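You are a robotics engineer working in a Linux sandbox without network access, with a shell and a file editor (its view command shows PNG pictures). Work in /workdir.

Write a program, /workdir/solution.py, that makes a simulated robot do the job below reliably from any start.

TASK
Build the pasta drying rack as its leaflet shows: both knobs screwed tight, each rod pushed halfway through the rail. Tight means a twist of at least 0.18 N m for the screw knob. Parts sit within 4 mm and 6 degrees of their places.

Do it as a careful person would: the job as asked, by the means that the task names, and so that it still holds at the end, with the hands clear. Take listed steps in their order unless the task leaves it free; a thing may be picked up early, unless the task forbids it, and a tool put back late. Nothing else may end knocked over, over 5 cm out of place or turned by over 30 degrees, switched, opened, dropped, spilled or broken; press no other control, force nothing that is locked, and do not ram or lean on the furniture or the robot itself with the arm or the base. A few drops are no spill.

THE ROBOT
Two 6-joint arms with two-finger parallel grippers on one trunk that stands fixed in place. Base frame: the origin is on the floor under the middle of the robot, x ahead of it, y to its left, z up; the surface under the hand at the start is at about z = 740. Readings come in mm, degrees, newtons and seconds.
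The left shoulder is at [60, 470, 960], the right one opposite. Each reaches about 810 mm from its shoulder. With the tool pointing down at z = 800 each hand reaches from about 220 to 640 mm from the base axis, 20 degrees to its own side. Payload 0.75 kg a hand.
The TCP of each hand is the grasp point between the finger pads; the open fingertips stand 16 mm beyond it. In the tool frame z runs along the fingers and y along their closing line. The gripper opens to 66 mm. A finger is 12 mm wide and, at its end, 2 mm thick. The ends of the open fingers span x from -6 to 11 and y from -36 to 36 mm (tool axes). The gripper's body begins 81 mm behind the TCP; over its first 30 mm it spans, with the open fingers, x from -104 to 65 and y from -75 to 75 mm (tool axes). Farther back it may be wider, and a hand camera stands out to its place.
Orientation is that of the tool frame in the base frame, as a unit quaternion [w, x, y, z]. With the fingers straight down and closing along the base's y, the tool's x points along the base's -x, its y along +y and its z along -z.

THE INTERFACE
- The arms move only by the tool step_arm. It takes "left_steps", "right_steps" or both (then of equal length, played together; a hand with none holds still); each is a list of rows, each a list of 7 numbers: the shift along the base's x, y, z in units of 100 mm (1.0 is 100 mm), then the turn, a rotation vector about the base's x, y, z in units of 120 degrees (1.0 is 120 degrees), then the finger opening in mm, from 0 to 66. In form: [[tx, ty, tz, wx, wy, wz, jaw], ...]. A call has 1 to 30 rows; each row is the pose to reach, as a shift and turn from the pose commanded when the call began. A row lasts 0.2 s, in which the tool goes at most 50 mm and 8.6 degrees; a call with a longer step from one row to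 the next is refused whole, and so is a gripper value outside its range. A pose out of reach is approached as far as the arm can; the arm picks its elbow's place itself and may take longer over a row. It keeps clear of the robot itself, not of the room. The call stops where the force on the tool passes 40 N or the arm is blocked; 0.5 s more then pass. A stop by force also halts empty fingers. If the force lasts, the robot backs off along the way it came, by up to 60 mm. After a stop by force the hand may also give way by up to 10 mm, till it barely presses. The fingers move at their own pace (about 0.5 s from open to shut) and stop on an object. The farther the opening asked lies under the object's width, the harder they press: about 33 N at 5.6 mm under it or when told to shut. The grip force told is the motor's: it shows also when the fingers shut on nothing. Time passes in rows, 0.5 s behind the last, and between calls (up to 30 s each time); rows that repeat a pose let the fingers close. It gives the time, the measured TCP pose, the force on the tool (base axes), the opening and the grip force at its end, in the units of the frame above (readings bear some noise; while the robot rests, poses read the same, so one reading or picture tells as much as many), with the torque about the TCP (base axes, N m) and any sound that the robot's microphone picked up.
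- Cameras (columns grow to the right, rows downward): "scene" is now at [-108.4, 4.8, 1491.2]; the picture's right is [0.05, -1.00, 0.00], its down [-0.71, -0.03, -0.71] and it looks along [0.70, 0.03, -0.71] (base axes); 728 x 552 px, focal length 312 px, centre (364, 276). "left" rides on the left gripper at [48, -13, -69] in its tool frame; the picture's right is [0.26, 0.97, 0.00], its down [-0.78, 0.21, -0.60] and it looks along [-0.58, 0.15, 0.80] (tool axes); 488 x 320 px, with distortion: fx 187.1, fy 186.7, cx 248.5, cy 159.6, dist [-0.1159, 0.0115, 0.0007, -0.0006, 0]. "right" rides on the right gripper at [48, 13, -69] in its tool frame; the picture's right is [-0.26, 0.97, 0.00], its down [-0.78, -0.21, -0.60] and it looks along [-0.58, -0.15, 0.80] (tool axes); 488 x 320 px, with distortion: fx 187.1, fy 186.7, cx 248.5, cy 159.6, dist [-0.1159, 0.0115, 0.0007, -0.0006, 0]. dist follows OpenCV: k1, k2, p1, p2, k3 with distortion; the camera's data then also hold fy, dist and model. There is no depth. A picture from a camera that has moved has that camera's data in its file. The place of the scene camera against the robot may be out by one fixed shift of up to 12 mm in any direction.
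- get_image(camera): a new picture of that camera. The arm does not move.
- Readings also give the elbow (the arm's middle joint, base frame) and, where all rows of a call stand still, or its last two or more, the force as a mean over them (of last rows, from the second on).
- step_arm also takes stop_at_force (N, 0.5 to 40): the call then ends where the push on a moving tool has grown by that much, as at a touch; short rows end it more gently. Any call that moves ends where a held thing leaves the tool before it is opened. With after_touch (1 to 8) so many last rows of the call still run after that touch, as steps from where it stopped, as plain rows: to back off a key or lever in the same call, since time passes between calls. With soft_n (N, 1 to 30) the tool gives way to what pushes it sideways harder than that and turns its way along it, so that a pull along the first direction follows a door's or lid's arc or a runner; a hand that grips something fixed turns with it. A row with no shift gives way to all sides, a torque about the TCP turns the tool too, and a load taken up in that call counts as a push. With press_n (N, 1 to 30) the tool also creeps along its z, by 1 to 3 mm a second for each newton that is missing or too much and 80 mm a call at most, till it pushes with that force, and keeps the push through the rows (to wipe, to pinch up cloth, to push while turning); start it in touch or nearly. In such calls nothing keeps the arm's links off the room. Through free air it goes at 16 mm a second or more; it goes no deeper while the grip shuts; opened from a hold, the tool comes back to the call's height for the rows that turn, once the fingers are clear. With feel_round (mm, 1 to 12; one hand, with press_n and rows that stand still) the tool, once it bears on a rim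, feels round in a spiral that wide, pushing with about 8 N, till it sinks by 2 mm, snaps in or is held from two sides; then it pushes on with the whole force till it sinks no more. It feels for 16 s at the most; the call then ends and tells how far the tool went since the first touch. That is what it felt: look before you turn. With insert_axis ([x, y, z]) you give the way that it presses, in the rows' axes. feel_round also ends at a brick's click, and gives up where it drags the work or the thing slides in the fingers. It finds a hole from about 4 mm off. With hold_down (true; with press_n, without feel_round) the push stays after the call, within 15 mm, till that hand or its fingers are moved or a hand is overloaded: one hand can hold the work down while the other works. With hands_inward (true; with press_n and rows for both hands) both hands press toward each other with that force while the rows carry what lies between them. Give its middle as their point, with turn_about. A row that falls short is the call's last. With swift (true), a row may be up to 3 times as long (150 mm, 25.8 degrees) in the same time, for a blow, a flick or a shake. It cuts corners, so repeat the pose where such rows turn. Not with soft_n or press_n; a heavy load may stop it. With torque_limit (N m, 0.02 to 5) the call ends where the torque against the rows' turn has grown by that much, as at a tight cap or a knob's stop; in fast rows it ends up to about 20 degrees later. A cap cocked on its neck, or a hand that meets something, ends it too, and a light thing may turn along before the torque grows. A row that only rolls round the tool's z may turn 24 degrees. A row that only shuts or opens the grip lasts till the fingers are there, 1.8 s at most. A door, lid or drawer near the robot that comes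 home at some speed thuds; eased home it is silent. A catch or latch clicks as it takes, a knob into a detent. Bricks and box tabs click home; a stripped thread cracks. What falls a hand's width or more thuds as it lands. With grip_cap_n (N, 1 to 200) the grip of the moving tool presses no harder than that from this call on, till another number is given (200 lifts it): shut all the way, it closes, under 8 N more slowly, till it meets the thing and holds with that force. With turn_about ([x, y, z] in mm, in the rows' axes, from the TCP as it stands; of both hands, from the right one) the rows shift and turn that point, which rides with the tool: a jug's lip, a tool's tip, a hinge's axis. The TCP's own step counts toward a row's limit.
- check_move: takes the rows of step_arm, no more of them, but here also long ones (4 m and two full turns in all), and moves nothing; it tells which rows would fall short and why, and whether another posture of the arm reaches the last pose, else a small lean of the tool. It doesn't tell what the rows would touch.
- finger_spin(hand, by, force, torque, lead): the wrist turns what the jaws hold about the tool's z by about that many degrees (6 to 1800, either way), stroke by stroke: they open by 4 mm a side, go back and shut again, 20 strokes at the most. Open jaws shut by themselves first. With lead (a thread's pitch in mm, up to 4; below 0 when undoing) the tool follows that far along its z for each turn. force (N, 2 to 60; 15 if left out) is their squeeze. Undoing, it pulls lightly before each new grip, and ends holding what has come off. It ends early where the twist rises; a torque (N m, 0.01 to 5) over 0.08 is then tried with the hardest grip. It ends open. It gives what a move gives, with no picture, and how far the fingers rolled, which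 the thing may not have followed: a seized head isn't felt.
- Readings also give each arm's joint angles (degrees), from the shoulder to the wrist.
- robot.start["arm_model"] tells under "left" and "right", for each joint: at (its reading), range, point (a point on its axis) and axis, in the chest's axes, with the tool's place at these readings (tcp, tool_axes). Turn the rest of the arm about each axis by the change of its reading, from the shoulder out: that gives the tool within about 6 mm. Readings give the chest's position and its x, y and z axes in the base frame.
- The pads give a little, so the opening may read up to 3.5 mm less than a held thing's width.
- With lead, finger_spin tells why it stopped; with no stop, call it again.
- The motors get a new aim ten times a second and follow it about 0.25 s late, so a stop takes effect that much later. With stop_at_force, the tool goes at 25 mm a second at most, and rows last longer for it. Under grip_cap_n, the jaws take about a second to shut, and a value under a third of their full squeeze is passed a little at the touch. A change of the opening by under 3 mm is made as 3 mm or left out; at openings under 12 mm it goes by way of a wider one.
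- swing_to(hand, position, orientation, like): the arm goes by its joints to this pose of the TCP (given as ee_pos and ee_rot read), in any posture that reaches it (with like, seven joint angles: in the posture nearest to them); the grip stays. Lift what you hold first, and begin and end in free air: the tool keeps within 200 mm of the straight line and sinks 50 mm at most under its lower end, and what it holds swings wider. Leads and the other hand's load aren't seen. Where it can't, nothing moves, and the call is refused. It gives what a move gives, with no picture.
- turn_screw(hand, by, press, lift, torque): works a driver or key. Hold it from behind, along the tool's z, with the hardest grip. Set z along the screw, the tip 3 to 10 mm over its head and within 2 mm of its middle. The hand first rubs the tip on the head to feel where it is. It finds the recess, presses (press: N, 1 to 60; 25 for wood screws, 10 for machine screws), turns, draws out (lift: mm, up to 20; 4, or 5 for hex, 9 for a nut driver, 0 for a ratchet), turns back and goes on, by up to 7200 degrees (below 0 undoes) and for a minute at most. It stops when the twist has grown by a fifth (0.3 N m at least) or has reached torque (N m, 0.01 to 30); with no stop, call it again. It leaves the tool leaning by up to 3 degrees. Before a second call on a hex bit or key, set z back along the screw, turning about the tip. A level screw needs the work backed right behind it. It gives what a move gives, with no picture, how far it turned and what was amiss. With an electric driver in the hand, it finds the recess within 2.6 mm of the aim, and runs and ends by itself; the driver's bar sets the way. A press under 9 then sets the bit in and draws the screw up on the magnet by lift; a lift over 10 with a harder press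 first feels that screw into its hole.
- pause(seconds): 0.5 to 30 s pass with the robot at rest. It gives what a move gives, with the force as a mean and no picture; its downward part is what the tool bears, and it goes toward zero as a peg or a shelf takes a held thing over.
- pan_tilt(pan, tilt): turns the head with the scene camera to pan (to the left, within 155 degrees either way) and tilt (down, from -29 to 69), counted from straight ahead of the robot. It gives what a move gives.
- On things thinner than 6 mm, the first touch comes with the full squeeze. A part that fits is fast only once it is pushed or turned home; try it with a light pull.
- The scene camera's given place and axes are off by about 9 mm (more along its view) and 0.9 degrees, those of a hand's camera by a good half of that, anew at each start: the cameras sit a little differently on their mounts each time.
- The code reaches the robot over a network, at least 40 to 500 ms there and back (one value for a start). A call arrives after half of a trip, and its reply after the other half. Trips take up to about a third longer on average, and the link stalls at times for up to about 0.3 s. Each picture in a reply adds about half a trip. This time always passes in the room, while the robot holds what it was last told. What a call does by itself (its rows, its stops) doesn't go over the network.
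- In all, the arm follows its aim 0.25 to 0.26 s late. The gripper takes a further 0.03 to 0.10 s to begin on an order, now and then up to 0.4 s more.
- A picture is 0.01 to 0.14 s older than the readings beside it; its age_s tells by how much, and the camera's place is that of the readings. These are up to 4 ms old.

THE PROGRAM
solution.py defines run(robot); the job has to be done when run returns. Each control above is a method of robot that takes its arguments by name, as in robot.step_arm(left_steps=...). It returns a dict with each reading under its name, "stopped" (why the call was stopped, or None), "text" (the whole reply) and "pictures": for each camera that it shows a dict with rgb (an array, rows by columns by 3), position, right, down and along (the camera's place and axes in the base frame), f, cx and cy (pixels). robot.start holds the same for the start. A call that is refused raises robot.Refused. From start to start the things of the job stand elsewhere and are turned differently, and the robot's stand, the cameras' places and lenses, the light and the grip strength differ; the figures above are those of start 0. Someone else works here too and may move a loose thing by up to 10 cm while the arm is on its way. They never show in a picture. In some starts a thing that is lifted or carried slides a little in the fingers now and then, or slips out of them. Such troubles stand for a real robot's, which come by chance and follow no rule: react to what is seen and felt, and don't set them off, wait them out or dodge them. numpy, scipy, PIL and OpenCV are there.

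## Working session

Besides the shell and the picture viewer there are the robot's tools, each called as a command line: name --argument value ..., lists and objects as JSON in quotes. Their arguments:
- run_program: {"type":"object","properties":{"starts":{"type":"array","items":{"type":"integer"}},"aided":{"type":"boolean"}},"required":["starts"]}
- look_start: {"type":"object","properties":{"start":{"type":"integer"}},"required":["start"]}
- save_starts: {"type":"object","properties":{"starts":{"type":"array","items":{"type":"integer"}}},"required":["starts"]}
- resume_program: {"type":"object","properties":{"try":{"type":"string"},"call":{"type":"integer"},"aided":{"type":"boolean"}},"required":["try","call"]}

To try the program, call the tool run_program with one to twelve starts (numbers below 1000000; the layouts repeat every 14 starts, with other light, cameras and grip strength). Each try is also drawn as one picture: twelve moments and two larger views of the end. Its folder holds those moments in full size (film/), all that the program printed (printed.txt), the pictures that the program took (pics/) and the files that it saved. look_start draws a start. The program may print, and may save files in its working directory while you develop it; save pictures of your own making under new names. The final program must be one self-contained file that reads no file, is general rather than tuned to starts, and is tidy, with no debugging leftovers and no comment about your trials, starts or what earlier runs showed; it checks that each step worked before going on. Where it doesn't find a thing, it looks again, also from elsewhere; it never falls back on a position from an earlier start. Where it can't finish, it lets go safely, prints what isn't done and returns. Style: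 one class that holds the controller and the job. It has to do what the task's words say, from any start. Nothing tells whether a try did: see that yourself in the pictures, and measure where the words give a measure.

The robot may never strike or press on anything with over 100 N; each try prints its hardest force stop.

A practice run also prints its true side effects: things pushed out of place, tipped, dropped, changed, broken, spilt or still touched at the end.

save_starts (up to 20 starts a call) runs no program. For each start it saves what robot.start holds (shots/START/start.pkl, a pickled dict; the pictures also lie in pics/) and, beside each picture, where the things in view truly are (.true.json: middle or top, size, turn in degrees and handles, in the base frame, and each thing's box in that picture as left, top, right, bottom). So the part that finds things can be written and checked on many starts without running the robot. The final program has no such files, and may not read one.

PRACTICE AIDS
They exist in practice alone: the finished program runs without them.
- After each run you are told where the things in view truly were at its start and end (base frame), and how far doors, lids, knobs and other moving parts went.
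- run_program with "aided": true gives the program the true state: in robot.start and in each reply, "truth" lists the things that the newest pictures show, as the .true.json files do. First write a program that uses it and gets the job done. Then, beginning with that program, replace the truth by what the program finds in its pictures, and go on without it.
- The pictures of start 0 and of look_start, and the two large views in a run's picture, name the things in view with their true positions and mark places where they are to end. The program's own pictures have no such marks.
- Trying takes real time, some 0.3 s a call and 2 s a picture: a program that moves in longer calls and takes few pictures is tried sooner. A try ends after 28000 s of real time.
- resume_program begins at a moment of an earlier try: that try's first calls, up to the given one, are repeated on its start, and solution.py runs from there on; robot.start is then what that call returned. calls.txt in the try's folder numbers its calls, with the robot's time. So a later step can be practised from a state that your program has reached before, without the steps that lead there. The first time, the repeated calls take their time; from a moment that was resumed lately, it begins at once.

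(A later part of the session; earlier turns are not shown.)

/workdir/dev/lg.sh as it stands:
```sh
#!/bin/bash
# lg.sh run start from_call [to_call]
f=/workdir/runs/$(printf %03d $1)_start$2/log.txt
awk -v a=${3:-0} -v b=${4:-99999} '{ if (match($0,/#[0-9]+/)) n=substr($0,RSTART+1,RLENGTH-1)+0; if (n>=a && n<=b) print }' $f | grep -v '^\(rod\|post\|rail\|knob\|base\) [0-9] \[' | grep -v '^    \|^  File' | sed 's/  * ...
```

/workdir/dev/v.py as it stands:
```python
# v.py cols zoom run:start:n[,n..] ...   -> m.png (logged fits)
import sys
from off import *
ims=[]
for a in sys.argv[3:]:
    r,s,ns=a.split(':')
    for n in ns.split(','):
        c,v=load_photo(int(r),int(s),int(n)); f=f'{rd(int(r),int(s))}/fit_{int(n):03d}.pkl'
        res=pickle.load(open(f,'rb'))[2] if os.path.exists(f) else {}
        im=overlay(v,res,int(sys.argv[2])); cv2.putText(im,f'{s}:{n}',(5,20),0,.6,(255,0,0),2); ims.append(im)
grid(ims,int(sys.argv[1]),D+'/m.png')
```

View /workdir/runs/028_start143/film.png

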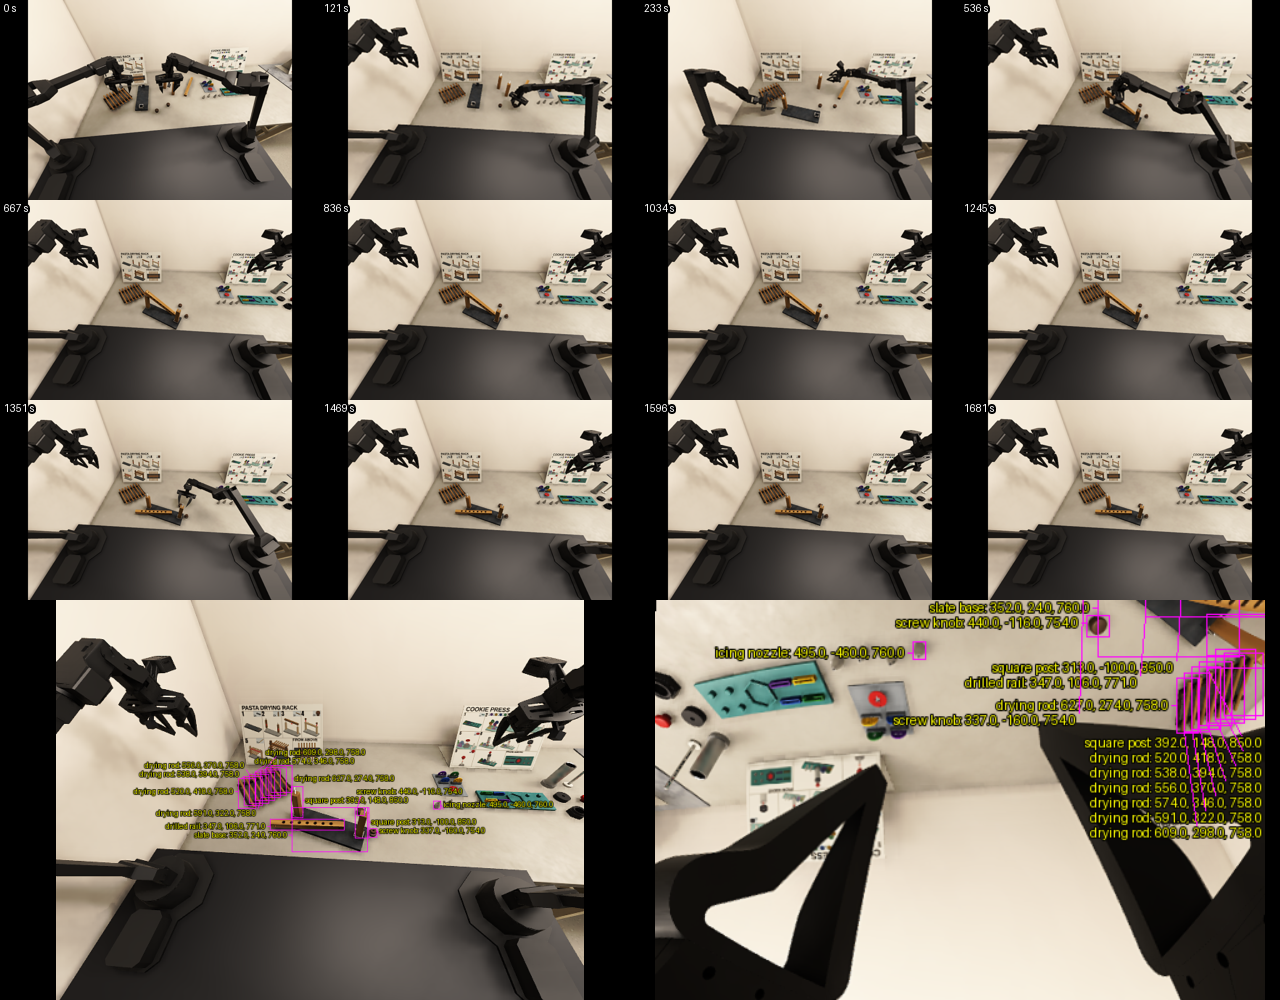

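```bash
cd /workdir && dev/lg.sh 28 143 164 282 | cut -c1-230
```

```text
 #164 look left dcam [0 0 0 0 0 -0] base1:67/67 post1:35/37
 final [0.5 -0.9 0 -0.4 0 0.5] [0.6 0.1]
== CHECKPOINT set_rail call 164 t=265.4
 #165 drive right t=272.1 (6.7) at [632.1 -346.2 836.9] err [-1.7 0.4 -0.5] dq [0.1 -0.3 0.6 -0.2 -0.3 0.4] F [0.2, 0.6, 3.5] w 66.0 
 #166 look right dcam [-0.4 0.1 0.1 -0.1 0 -0.1] rail1:83/83
 #167 drive right t=273.6 (1.5) at [648.4 -354.2 792.9] err [0.1 0 0.4] dq [-0.1 0.2 -0.6 0.5 0.6 -0.2] F [-11.0, -3.2, 2.4] w 45.9 
 #168 look right dcam [-0.2 -0.5 0.4 0 0 -0] rail1:81/81
 #169 drive right t=274.9 (1.3) at [654.7 -360.2 779.1] err [1.6 -3.5 1.6] dq [-0.4 -0.2 0.2 -0.1 -0.4 -0.4] F [-10.7, -2.9, 2.5] w 45.9 
 #170 drive right t=275.9 (1.0) at [654.9 -360.1 778.7] err [1.8 -3.4 1.2] dq [-0.3 -0.1 0.1 -0.3 -0.3 0] F [-6.0, -1.5, 1.8] w 45.9 
 #171 drive right t=276.9 (1.0) at [653.2 -357.9 777.9] err [0.1 -1.2 0.4] dq [-0.2 0 -0.1 0.2 0.2 0] F [-10.7, -3.4, 2.5] w 45.9 
 #172 drive right t=277.8 (0.9) at [653.5 -357.2 777.6] err [0.4 -0.4 0.1] dq [-0.1 0.1 -0.3 0.2 0.2 -0.1] F [-11.5, -3.3, 1.8] w 45.9 
 #173 drive right t=279.2 (1.4) at [657 -360.7 761.8] err [-0.9 -1.4 -0.7] dq [-0.1 -0.1 0.4 0 -0.2 0.1] F [-10.5, -3.3, 2.9] w 45.9 
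 #175 drive right t=282.0 (1.3) at [658.4 -362.5 775.6] err [0.4 -1.7 -0.9] dq [-0.1 0.1 -0.1 -0.1 0 -0] F [3.0, 0.9, -5.4] w 25.5 
 #176 drive right t=283.6 (1.6) at [657.9 -362.4 810.4] err [-0.5 0.2 -0.2] dq [0 -0.1 0.2 0 -0.1 -0.1] F [-0.4, 0.2, -5.7] w 25.5 
 #177 look right dcam [0 0 0 0 0 0] rail1:45/48
 #178 drive left t=287.8 (4.2) at [360.3 414.4 1178.1] err [0.7 -3.1 -0.4] dq [0.5 0.4 -0.3 0.1 0.2 0.4] F [6.7, -2.3, 4.7] w 65.6 
 #179 drive right t=292.3 (4.5) at [354.1 30.8 995.4] err [-1.6 -1.5 1] dq [0.2 -0.7 0.9 -0.3 -0.4 0.4] F [8.1, 12.0, -0.1] w 25.5 
 #180 look right dcam [0 -0.1 -0.1 0.1 0 0] base1:38/38 rail1:40/42
 #181 drive left t=298.8 (6.5) at [290.8 150.3 1031.8] err [-3.3 -1.7 -1] dq [0.7 0.2 -0.1 0.1 0.4 0.4] F [0.9, -0.3, 2.9] w 65.6 
 #182 drive right t=299.9 (1.1) at [354.9 32.9 981.1] err [-1.1 0.4 1] dq [0.2 -0.2 0.1 -0.3 -0.1 0.3] F [1.0, 2.4, 3.8] w 25.5 
 #183 look right dcam [0 0 0 0 0 0] base1:38/38 rail1:38/42
 #184 look left dcam [-0.3 -0.2 0.4 0 0 0.1] base1:78/86 post1:80/80 post2:70/75 rail1:152/162(2.5mm,0.2d)
 offset [1.9 -1.3 52.5 0.3 0.2 -0.1] sd [0.66, 0.51]
 #185 drive right t=301.8 (1.9) at [356.8 34.9 969.5] err [0.4 0.1 0.5] dq [0 -0.1 0 -0.2 -0.1 0.1] F [1.1, 2.3, 2.9] w 25.5 
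 #186 look right dcam [0.1 0.1 0 0 0 0] base1:39/39 rail1:40/43
 #187 look left dcam [0 0.1 0.1 0 0 0] base1:73/81 post1:79/80 post2:68/75 rail1:148/153
 offset [-0.5 0.6 40.8 0.3 0.2 -0.1] sd [0.59, 0.43]
 #188 drive right t=304.0 (2.2) at [357.1 35 954.7] err [0.7 0 -2.4] dq [0 0.1 0.3 -0.2 -0.4 0.1] F [1.6, 3.6, 3.7] w 25.5 
 #189 look right dcam [0 0 0 0 0 0] base1:23/23 rail1:33/38M(1.1mm,4.7d)
 #190 look left dcam [0 0 0.1 0 0 -0] base1:83/89 post1:80/80 post2:55/61 rail1:140/147(1.1mm,0.4d)
 offset [-1 0.8 24.7 -0.4 -4.7 -0.2] sd [0.63, 0.59]
 #191 drive right t=306.7 (2.7) at [359.5 41.7 948.8] err [3.2 6.7 22.5] dq [0 -1.1 -1.7 0.3 0 -0] F [3.0, 5.6, 19.3] w 25.5 
 #192 look right dcam [0.1 0 0 0 0 0] base1:35/35 rail1:29/32M(0.8mm,5.4d)
 #193 look left dcam [0 0 0 0 0 0] base1:81/94(4.1mm,0.3d) post1:77/78M(3.9mm,0.4d) post2:38/59(4.2mm,0.3d) rail1:124/128
 offset [-4.6 2.5 18.4 -0.5 -7.4 -0.3] sd [2.81, 0.55]
 #194 drive right t=309.1 (2.4) at [359.3 43.6 948.9] err [2.7 4.4 25.3] dq [-0.1 -1.8 -1 0.3 -0.1 -0] F [1.0, 0.5, 19.1] w 25.5 
 #195 look right dcam [0.1 0 0 0 0 0] base1:36/36M(3.2mm,0.1d) rail1:30/32
 #196 look left dcam [0 -0.1 0 0 0 0] base1:74/89(4.4mm,0.1d) post1:76/76M(4.4mm,0.2d) post2:41/58(4.5mm,0.2d) rail1:119/126
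 offset [-5.2 1.9 18.5 -0.4 -7.3 -0] sd [2.82, 0.48]
 #197 drive right t=311.6 (2.5) at [359.7 45.7 947.3] err [2.9 5.1 27.6] dq [-0.1 -2.1 -0.7 0.5 -0.6 -0.5] F [1.7, 1.0, 19.9] w 25.5 
 #198 look right dcam [0.3 -0.2 0.1 -0.1 0.1 0.1] base1:35/35M(4.0mm,0.1d) rail1:30/32
 #199 look left dcam [0 0 0 0 -0.1 0] base1:73/82(4.5mm,0.1d) post1:70/72M(4.5mm,0.1d) post2:33/59(4.6mm,0.1d) rail1:116/122
 offset [-6.5 2.5 17.3 -0.2 -6.8 0.2] sd [2.86, 0.46]
 #200 drive right t=314.6 (3.0) at [358.9 41.9 976.9] err [-0.9 -4.2 -13.7] dq [0.1 0.8 0.7 -0.8 0.6 -0.4] F [-6.6, -12.4, -20.0] w 26.2 
 #201 drive right t=315.6 (1.0) at [360.9 34.1 968.1] err [5.2 -4.9 -11.4] dq [-0.5 1.1 -0.1 -0.7 0.7 0.5] F [8.8, 7.7, -3.7] w 25.5 
 #202 look right dcam [0 0 0 0 0 -0] base1:1/27w70! rail1:29/32!
 #202 look right dcam [0 0 0 0 0 -0] rail1:32/34!
 #203 look left dcam [0 0 0 0 0 0] base1:7/68w60! post1:0/80w96! post2:6/74w27! rail1:127/132M(5.2mm,10.6d)
 #204 drive left t=322.1 (6.5) at [290 91.6 995.3] err [2.2 2.3 0.9] dq [-0.3 -0.2 0.2 -0.2 0 0.4] F [0.5, 7.0, 0.8] w 65.6 
 #205 look left dcam [-0.1 -0.3 0.1 0 0 -0] base1:5/66w54! post1:1/79w84! post2:2/58w46! rail1:93/94
 #208 drive left t=337.6 (15.5) at [298.4 210.1 967.4] err [-0.4 0.2 -1.8] dq [0.1 0 0 -0.1 -0.5 0] F [5.5, -4.4, -5.1] w 65.6 
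 #209 look left dcam [-0.2 0.2 0.3 -0.1 -0.1 -0.1] base1:9/39w43! post1:0/81w100! post2:14/37w21! rail1:112/126
 offset [4.6 4.8 39.5 -0.1 -11.5 -1.8] sd [2.74, 0.68]
 #210 drive right t=339.2 (1.6) at [359.8 34.5 968.2] err [4.4 -2.5 -1.9] dq [-0.4 0.2 -0.2 -0.4 0.2 0.3] F [6.7, 3.4, -2.3] w 25.8 
 #211 look right dcam [0 0 0 0 0 -0] base1:1/19w84! post2:13/23w13! rail1:31/38!
 #211 look right dcam [0 0 0 0 0 -0] rail1:31/38!
 #212 look left dcam [0 0 0 0 0 -0] base1:11/40w45! post1:0/81w100! post2:15/35w22! rail1:103/120M(2.7mm,9.3d)
 #213 drive left t=343.1 (3.9) at [317.6 226.1 998.5] err [0.8 1.1 -0.7] dq [-0.4 0.1 -0.1 -0.6 0.1 -0] F [1.2, -0.2, -5.7] w 65.6 
 #214 look left dcam [-0.3 0 0.3 0 0 -0.1] base1:16/47w55! post1:0/80w100! post2:17/56w8! rail1:97/112
 #216 drive left t=355.0 (11.9) at [254 46.1 954.2] err [1 2.3 -0.9] dq [-0.2 -0.3 0.4 0.2 -0.3 -0.2] F [1.1, 5.4, 2.0] w 65.6 
 #217 look left dcam [1 -0.2 0.3 0 0 0.1] post1:1/55w72! post2:2/28w17! rail1:93/100
 offset [3 3.9 39.2 1 -9.3 -1.3] sd [2.8, 0.65]
 #218 drive right t=357.1 (2.1) at [359.8 34.7 953.8] err [4.3 -1.5 -3.4] dq [-0.4 0.5 -0.4 -0.8 0.1 0.6] F [6.7, 1.0, -4.3] w 25.8 
 #219 look right dcam [0 0.1 0 0 0 0] rail1:32/40
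 #220 look left dcam [0 0.1 0.1 0 0 0] post1:1/55w74! post2:10/30! rail1:76/79
 #221 drive left t=363.3 (6.2) at [366.8 229.7 1046.7] err [3.7 -2.6 2.9] dq [0.4 0.4 -1 -0.4 -0.3 0.2] F [2.3, -1.0, -1.7] w 65.6 
 #222 look left dcam [-0.1 -0.5 0 0 0 -0.1] base1:6/38w68! post1:0/63w96! post2:25/70! rail1:95/105
 #223 drive left t=366.6 (3.3) at [335.3 226.4 1014.1] err [3.6 -0.6 -0.2] dq [-0.2 0.7 -0.7 0 0.2 -0.4] F [6.8, -1.6, 1.4] w 65.6 
 #224 look left dcam [-0.1 -0.1 0 0 0 0] base1:3/40w77! post1:0/59w94! post2:16/80w21! rail1:128/133
 offset [0.1 4.7 27.1 0.3 -0.1 -0.4] sd [2.86, 0.51]
 #225 drive right t=369.2 (2.6) at [361.4 36.2 930.7] err [5.9 0.1 5.1] dq [-0.5 0 -0.7 -0.3 0.1 0.6] F [1.3, -6.1, 5.3] w 25.5 
 #226 look right dcam [0 0 0 0 0 -0] rail1:38/42!
 #226 look right dcam [0 0 0 0 0 -0] rail1:34/39!
 #227 look left dcam [0 0 0 0 0 -0] base1:3/40w77! post1:5/43w81! post2:9/65w15! rail1:133/134M(2.8mm,10.2d)
 #228 drive left t=373.4 (4.2) at [353.6 246.1 945.1] err [-1.4 0.9 -1.1] dq [-0.1 0 0.2 -0.4 0 0.2] F [0.6, -0.9, 3.1] w 65.6 
 #229 look left dcam [0 0 0 0 0 -0] base1:1/46w78! post1:1/39w97! post2:39/76w17! rail1:115/120M(0.9mm,2.4d)
 #231 drive left t=384.9 (11.5) at [278.2 117.7 984.6] err [-0.5 2.5 -0.9] dq [-0.1 -0.4 0.4 0.5 -0.2 0.1] F [-0.7, 4.0, 0.9] w 65.6 
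 #232 look left dcam [0.1 0.1 0 0 0 0] base1:6/93w53! post1:0/49w91! post2:4/70w42! rail1:105/108M(1.1mm,2.5d)
 offset [0.6 4.6 -0.9 -1.2 15 -0] sd [3.01, 1.0]
 #233 drive right t=386.3 (1.4) at [359.8 35.5 921.6] err [0.2 0.5 -2.8] dq [0 0.4 0 0.9 -0.1 -0.5] F [-2.7, -6.3, 1.5] w 25.5 
 #235 drive right t=388.6 (1.4) at [353.4 25.2 939.2] err [-2.8 4.1 5] dq [0.5 -0.2 -0.4 0.2 0 -1] F [5.2, 6.4, -3.5] w 46.6 
 #236 drive right t=390.2 (1.6) at [347.2 -0.6 964.7] err [-1.3 0.7 3.2] dq [0 -0.2 -0.2 -0.2 0.6 -0.2] F [6.3, 7.3, -1.6] w 46.6 
 #237 look right dcam [0 0 0 0 0 -0] base1:3/18w77!(1.6mm,3.7d) rail1:42/51M(1.5mm,6.5d)
 #238 look left dcam [0 0 0 0 0 0] base1:22/106w14! post1:6/56w69! post2:3/59w44! rail1:17/72w48!
 final [0 4.6 -3.8 -2 15.9 -3] [2.2 2.8]
== CHECKPOINT set_knob call 238 t=390.2
 #239 drive right t=395.9 (5.7) at [463.6 -254.7 849.6] err [2.3 1.5 6.5] dq [0.2 -0.6 -0.4 -0.5 0.2 -0] F [6.6, 3.2, -0.6] w 66.0 
 #240 look right dcam [-0.5 -0.2 -0.3 -0.1 -0.1 0] base1:11/99w25!(2.0mm,1.1d) rail1:3/38w23!(1.8mm,0.4d) post1:0/67w28!(2.4mm,1.1d) post2:35/57(3.7mm,1.1d) knob1:46/54
 #241 drive right t=397.7 (1.8) at [452.5 -245.8 797.2] err [0.6 2.2 0.4] dq [0 0.2 -0.4 0.6 0.2 -0.4] F [2.2, 0.4, 2.7] w 52.0 
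 #242 look right dcam [0.3 0.2 0.1 0 0 0] base1:5/64w10! post1:0/46! knob1:47/54
 #243 drive right t=399.1 (1.4) at [448.9 -245.5 780.3] err [0 -0.1 -1] dq [0.1 0.2 -0.1 -0.2 0.1 -0.1] F [2.5, 0.9, 2.6] w 52.0 
 #244 drive right t=400.5 (1.4) at [444.9 -241.4 766.4] err [-0.8 1.3 0.5] dq [0.2 -0.2 0.3 0 -0.4 0.2] F [2.0, 0.3, 2.0] w 52.0 
 #246 drive right t=402.8 (1.4) at [442.6 -242 778.7] err [-1.7 -1.3 -2.2] dq [0 0.1 0.3 -0.2 -0.1 0.3] F [3.0, 1.5, -4.5] w 30.3 
 #247 drive right t=404.4 (1.6) at [443.5 -241.4 814.7] err [0.9 0.6 1.1] dq [0 0 -0.3 -0.1 0.1 -0.3] F [-0.5, -0.2, -5.6] w 30.3 
 #248 look right dcam [-0.1 0 0 0 0 -0] base1:3/62w24! post1:0/46w10! knob1:31/43
 #249 drive right t=407.5 (3.1) at [331.6 -67.7 1001.1] err [1.6 2 1.9] dq [0 0.4 -0.9 -0.1 0.5 0.3] F [0.7, 2.0, -3.2] w 30.3 
 #250 look right dcam [0 0 0 0 0 0] base1:0/38w60! rail1:16/40w25! post1:13/42! knob1:31/43
 #253 drive left t=420.9 (13.4) at [302.6 8.4 997.6] err [0.3 -1 -1.4] dq [0.1 0.3 -0.1 0.4 -0.2 0.1] F [-3.8, 3.9, 1.7] w 65.6 
 #254 drive right t=422.2 (1.3) at [329.5 -67.3 984.5] err [-0.5 2.3 -0.6] dq [0 0.2 -0.2 0.4 -0.2 -0.1] F [0.7, 1.3, 2.6] w 30.3 
 #255 look right dcam [0 0 0 0 0 0] base1:0/37w64! rail1:13/27w25! post1:11/56! knob1:27/43
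 #256 look left dcam [0.1 -0.3 -0.1 0 0 0] base1:2/49! rail1:31/59w25! post1:0/31w64! post2:0/15! knob1:27/46
 #257 drive left t=426.8 (4.6) at [284.6 22.2 989.3] err [-0.3 2.1 1.6] dq [0 -0.5 0.3 0 -0.4 -0.1] F [4.5, -6.3, -2.1] w 65.6 
 #258 look left dcam [0.1 -0.2 -0.1 0 0 0] base1:3/40w10! rail1:14/64w34! post1:0/46w67! knob1:22/42
 #260 drive left t=440.9 (14.1) at [277 -20.2 961.3] err [-0.2 0.7 -1.2] dq [0 0.1 0.2 -0.2 0.2 -0.1] F [-1.8, 5.6, 1.3] w 65.6 
 #261 look left dcam [0 0.1 0.2 0 0 0] post1:0/44w63! knob1:24/35
 offset [1 -1.4 16.5 0.4 -0.5 0] sd [2.69, 0.53]
 #262 drive right t=442.7 (1.8) at [330.3 -69.3 974.5] err [0.4 0.4 0.3] dq [-0.1 0.1 -0.3 0.1 0.2 -0.1] F [5.7, 8.5, 1.7] w 30.3 
 #263 look right dcam [0 0.2 -0.2 -0.2 0 0] base1:1/35w65!(5.6mm,0.2d) rail1:27/38w7M(6.0mm,0.5d) post1:8/60!(5.7mm,0.2d) post2:0/31w93!(5.5mm,0.2d) knob1:28/43
 #264 look left dcam [0 0 0 0 0 0] post1:0/45w77! knob1:23/42
 offset [1.8 -6.6 11 -0.1 0 -0.2] sd [3.31, 0.52]
 #265 drive right t=445.7 (3.0) at [329.2 -74 961.9] err [-1.2 1.5 -0.1] dq [0.3 0.1 -0.1 -0.2 -0.1 0.6] F [4.4, 8.2, 0.1] w 30.3 
 #266 look right dcam [0 0 0 0 0 0] base1:0/28w60! rail1:32/40 post1:3/67! knob1:29/43
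 #267 look left dcam [0.1 -0.1 0 0 0 0] rail1:2/18w44! post1:0/45w80! knob1:20/41
 offset [2.3 -1.9 -1.7 -0.1 0.3 -0.5] sd [3.1, 0.53]
 #268 drive right t=447.9 (2.2) at [329.8 -74.8 961.2] err [-1.1 1 1.2] dq [0.2 -0.1 0 -0.1 0 0.2] F [5.8, 7.7, 0.0] w 30.3 
 #269 look right dcam [0 0 0 0 0 0] base1:0/27w74! rail1:31/41 post1:2/61! knob1:28/43
 #270 look left dcam [0.1 -0.1 0 0 0 0] post1:0/45w77! knob1:21/41
 offset [1.6 -1.3 -2.5 -0.2 0.4 -0.1] sd [3.05, 0.53]
 #271 drive right t=450.1 (2.2) at [329.8 -75.1 961.3] err [-0.1 -0.7 -0.2] dq [-0.1 -0.1 0.2 0.1 0 -0.2] F [3.7, 4.0, -1.4] w 30.3 
 #272 step_arm TEXT ['heard: thud']
 #273 drive right t=452.5 (1.4) at [328.1 -80.2 980.6] err [-0.6 -0.1 -0.1] dq [-0.1 -0.1 0.2 0.4 -0.2 -0.3] F [0.3, -0.1, -4.5] w 52.4 
 #274 drive right t=454.0 (1.5) at [327 -88.4 1015.1] err [0.6 0.7 0.7] dq [-0.1 0.1 -0.3 0.1 0.1 -0.2] F [-0.2, 0.4, -4.7] w 52.4 
 #275 look right dcam [0.1 0.2 -0.1 -0.1 0 0] base1:12/71w42!(6.3mm,0.7d) rail1:32/45w6M(6.5mm,0.8d) post1:3/57w7!(6.8mm,0.7d) post2:0/37w100!(6.1mm,0.7d) knob1:3/52w51!(6.8mm,0.7d)
 #276 look left dcam [0 0 0 0 0 -0] post1:0/45w77! knob1:6/60w66!
SETBACK the knob 1 did not stay in its place 
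== CHECKPOINT recover call 276 t=454.0
 #279 drive left t=464.8 (8.9) at [360.2 418.3 1179.3] err [0.9 0.9 1.1] dq [-0.4 0.1 -0.3 0.3 0.1 -0.6] F [0.6, -1.0, -4.4] w 65.6 
 #281 drive right t=468.6 (3.0) at [362.9 -414.8 1184.8] err [-0.9 -1.6 2.1] dq [-0.4 -0.2 -0.2 0.2 0.2 -0.7] F [4.6, 1.4, 2.7] w 66.0 
== CHECKPOINT scan call 281 t=468.6
 #282 look scene dcam [0 0 0 0 0 0] base1:40/138w20!
 search base 1/1 in 1.6s [340.4 43 740 64.7]
```

```bash
cd /workdir/dev && python3 v.py 2 2 28:143:187,190,193,199,203,238
```

```text
(no output)
```

View /workdir/dev/m.png

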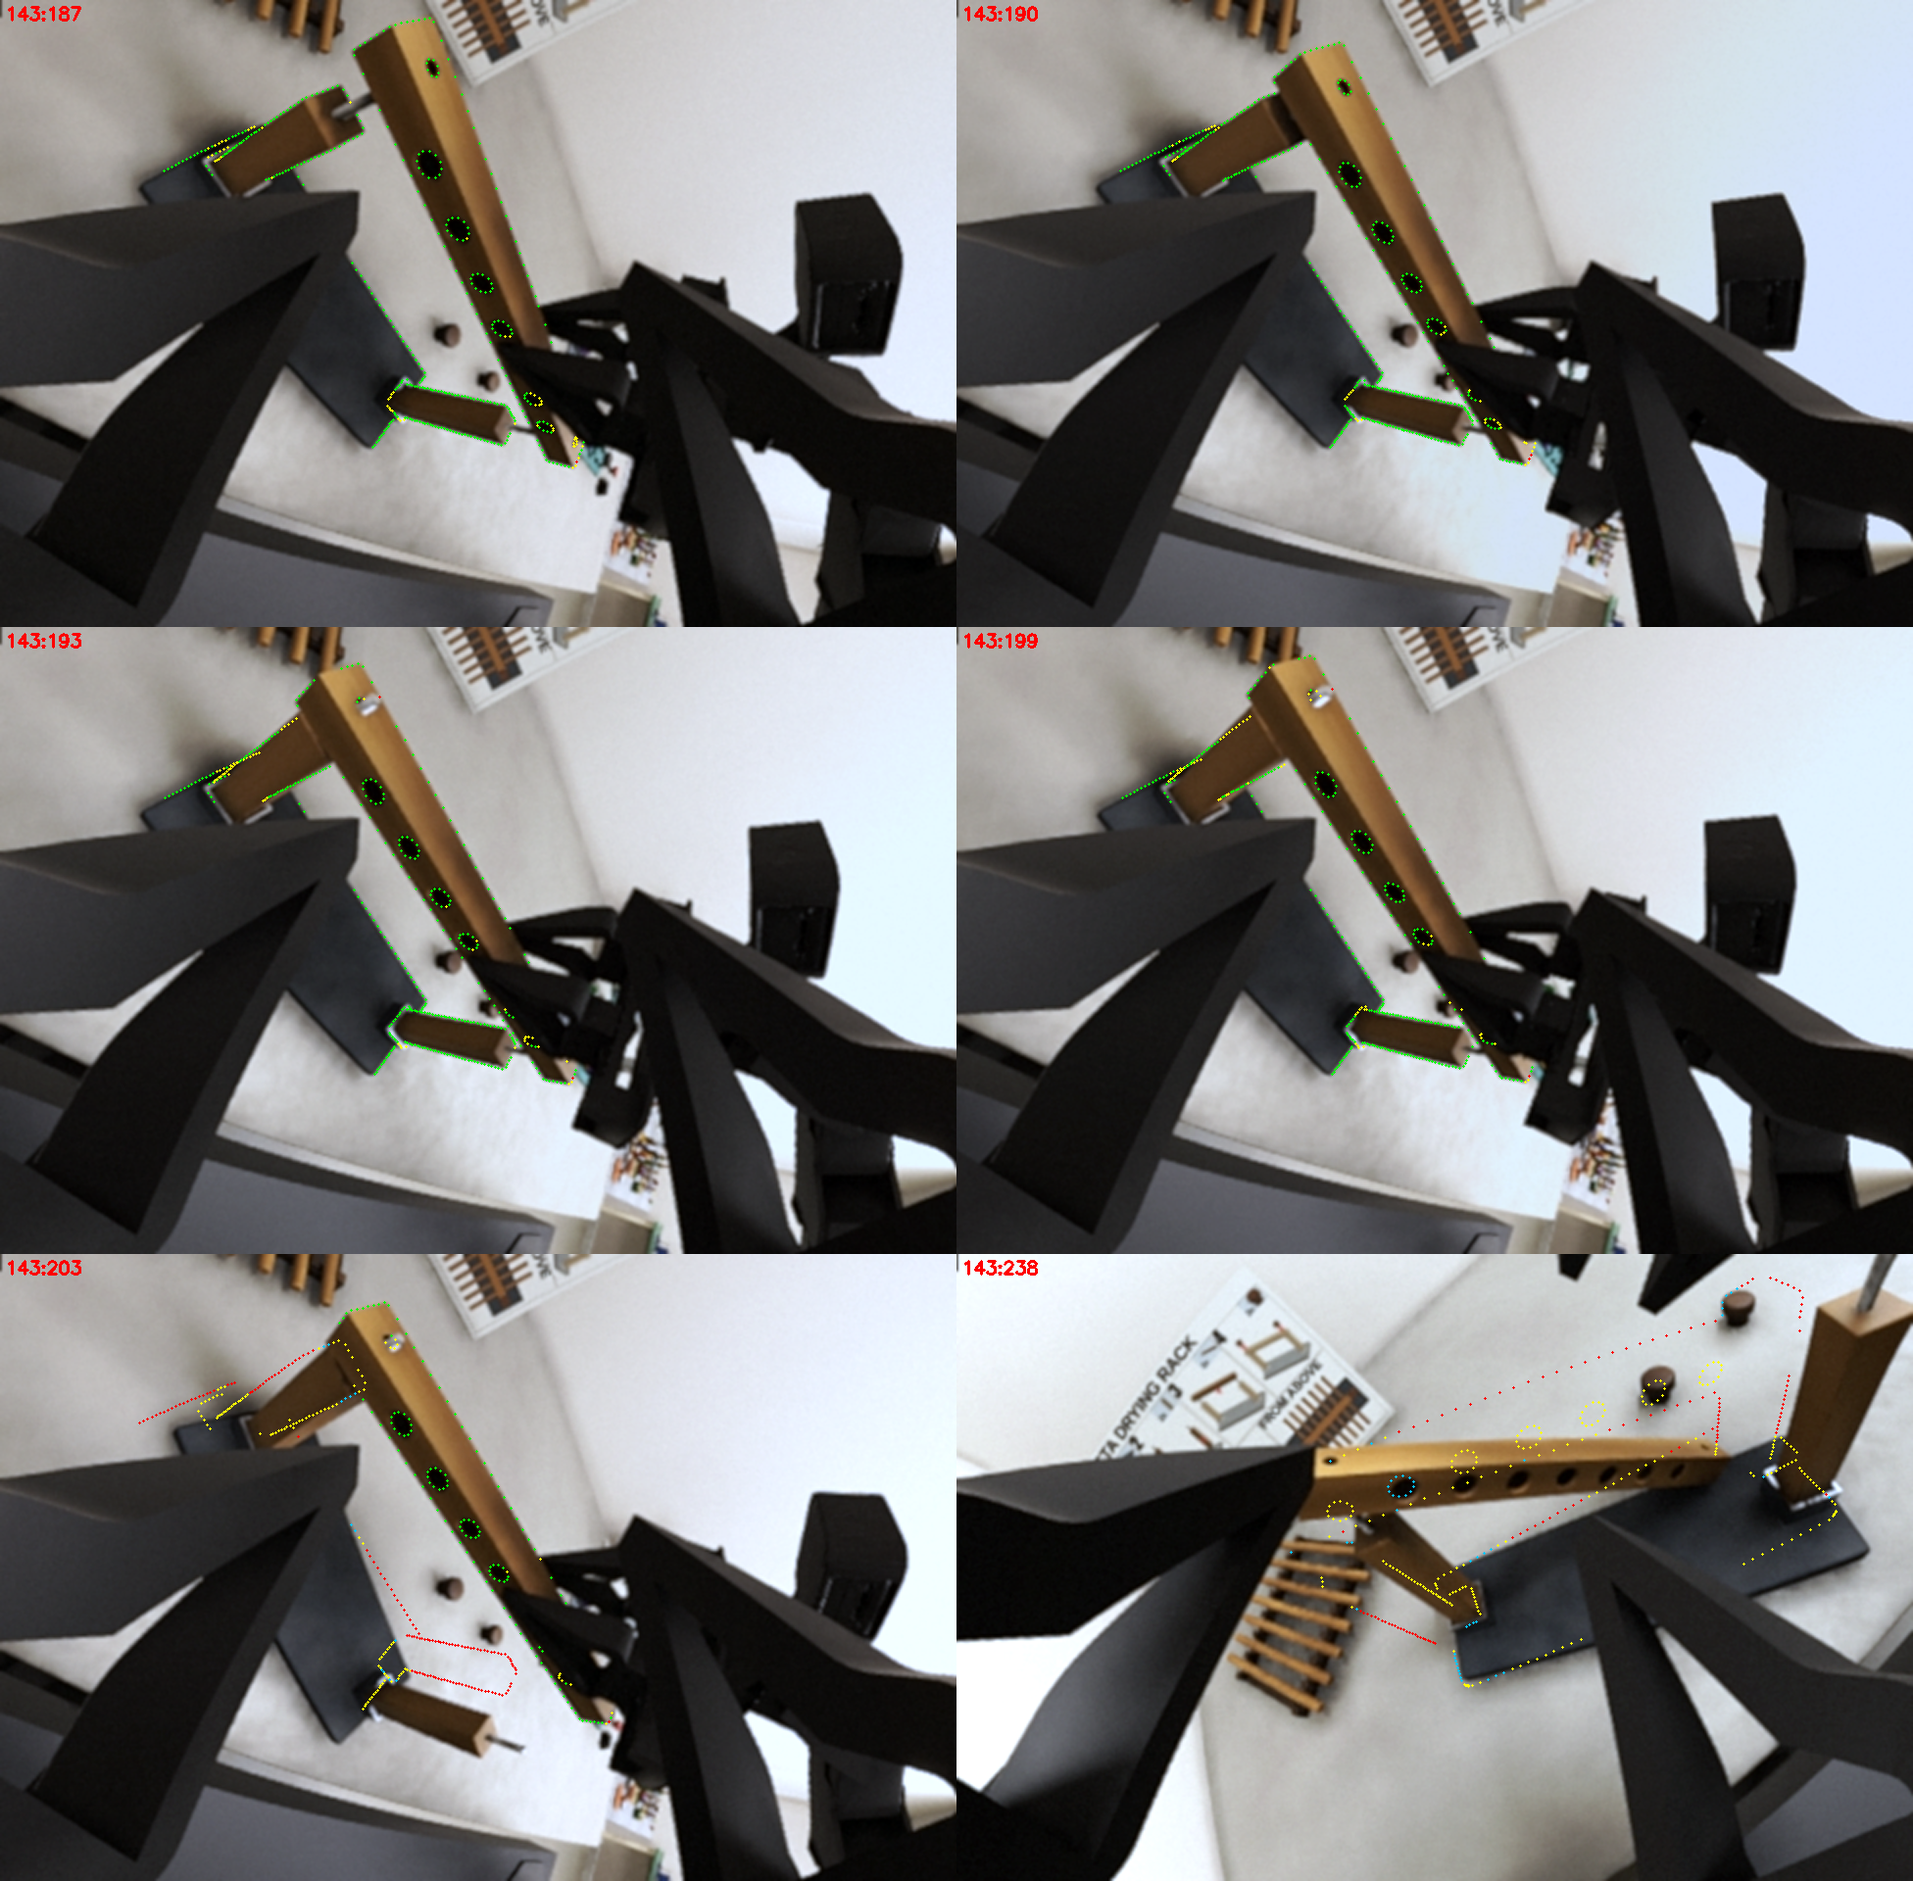

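```bash
cd /workdir && cp -r src dev/src_028 && wc -l src/*
```

```text
   404 src/a_geom.py
   395 src/b_see.py
   238 src/c_move.py
   226 src/d_job.py
    63 src/e_base.py
   227 src/f_hand.py
   259 src/g_build.py
    97 src/z_run.py
  1909 total
```

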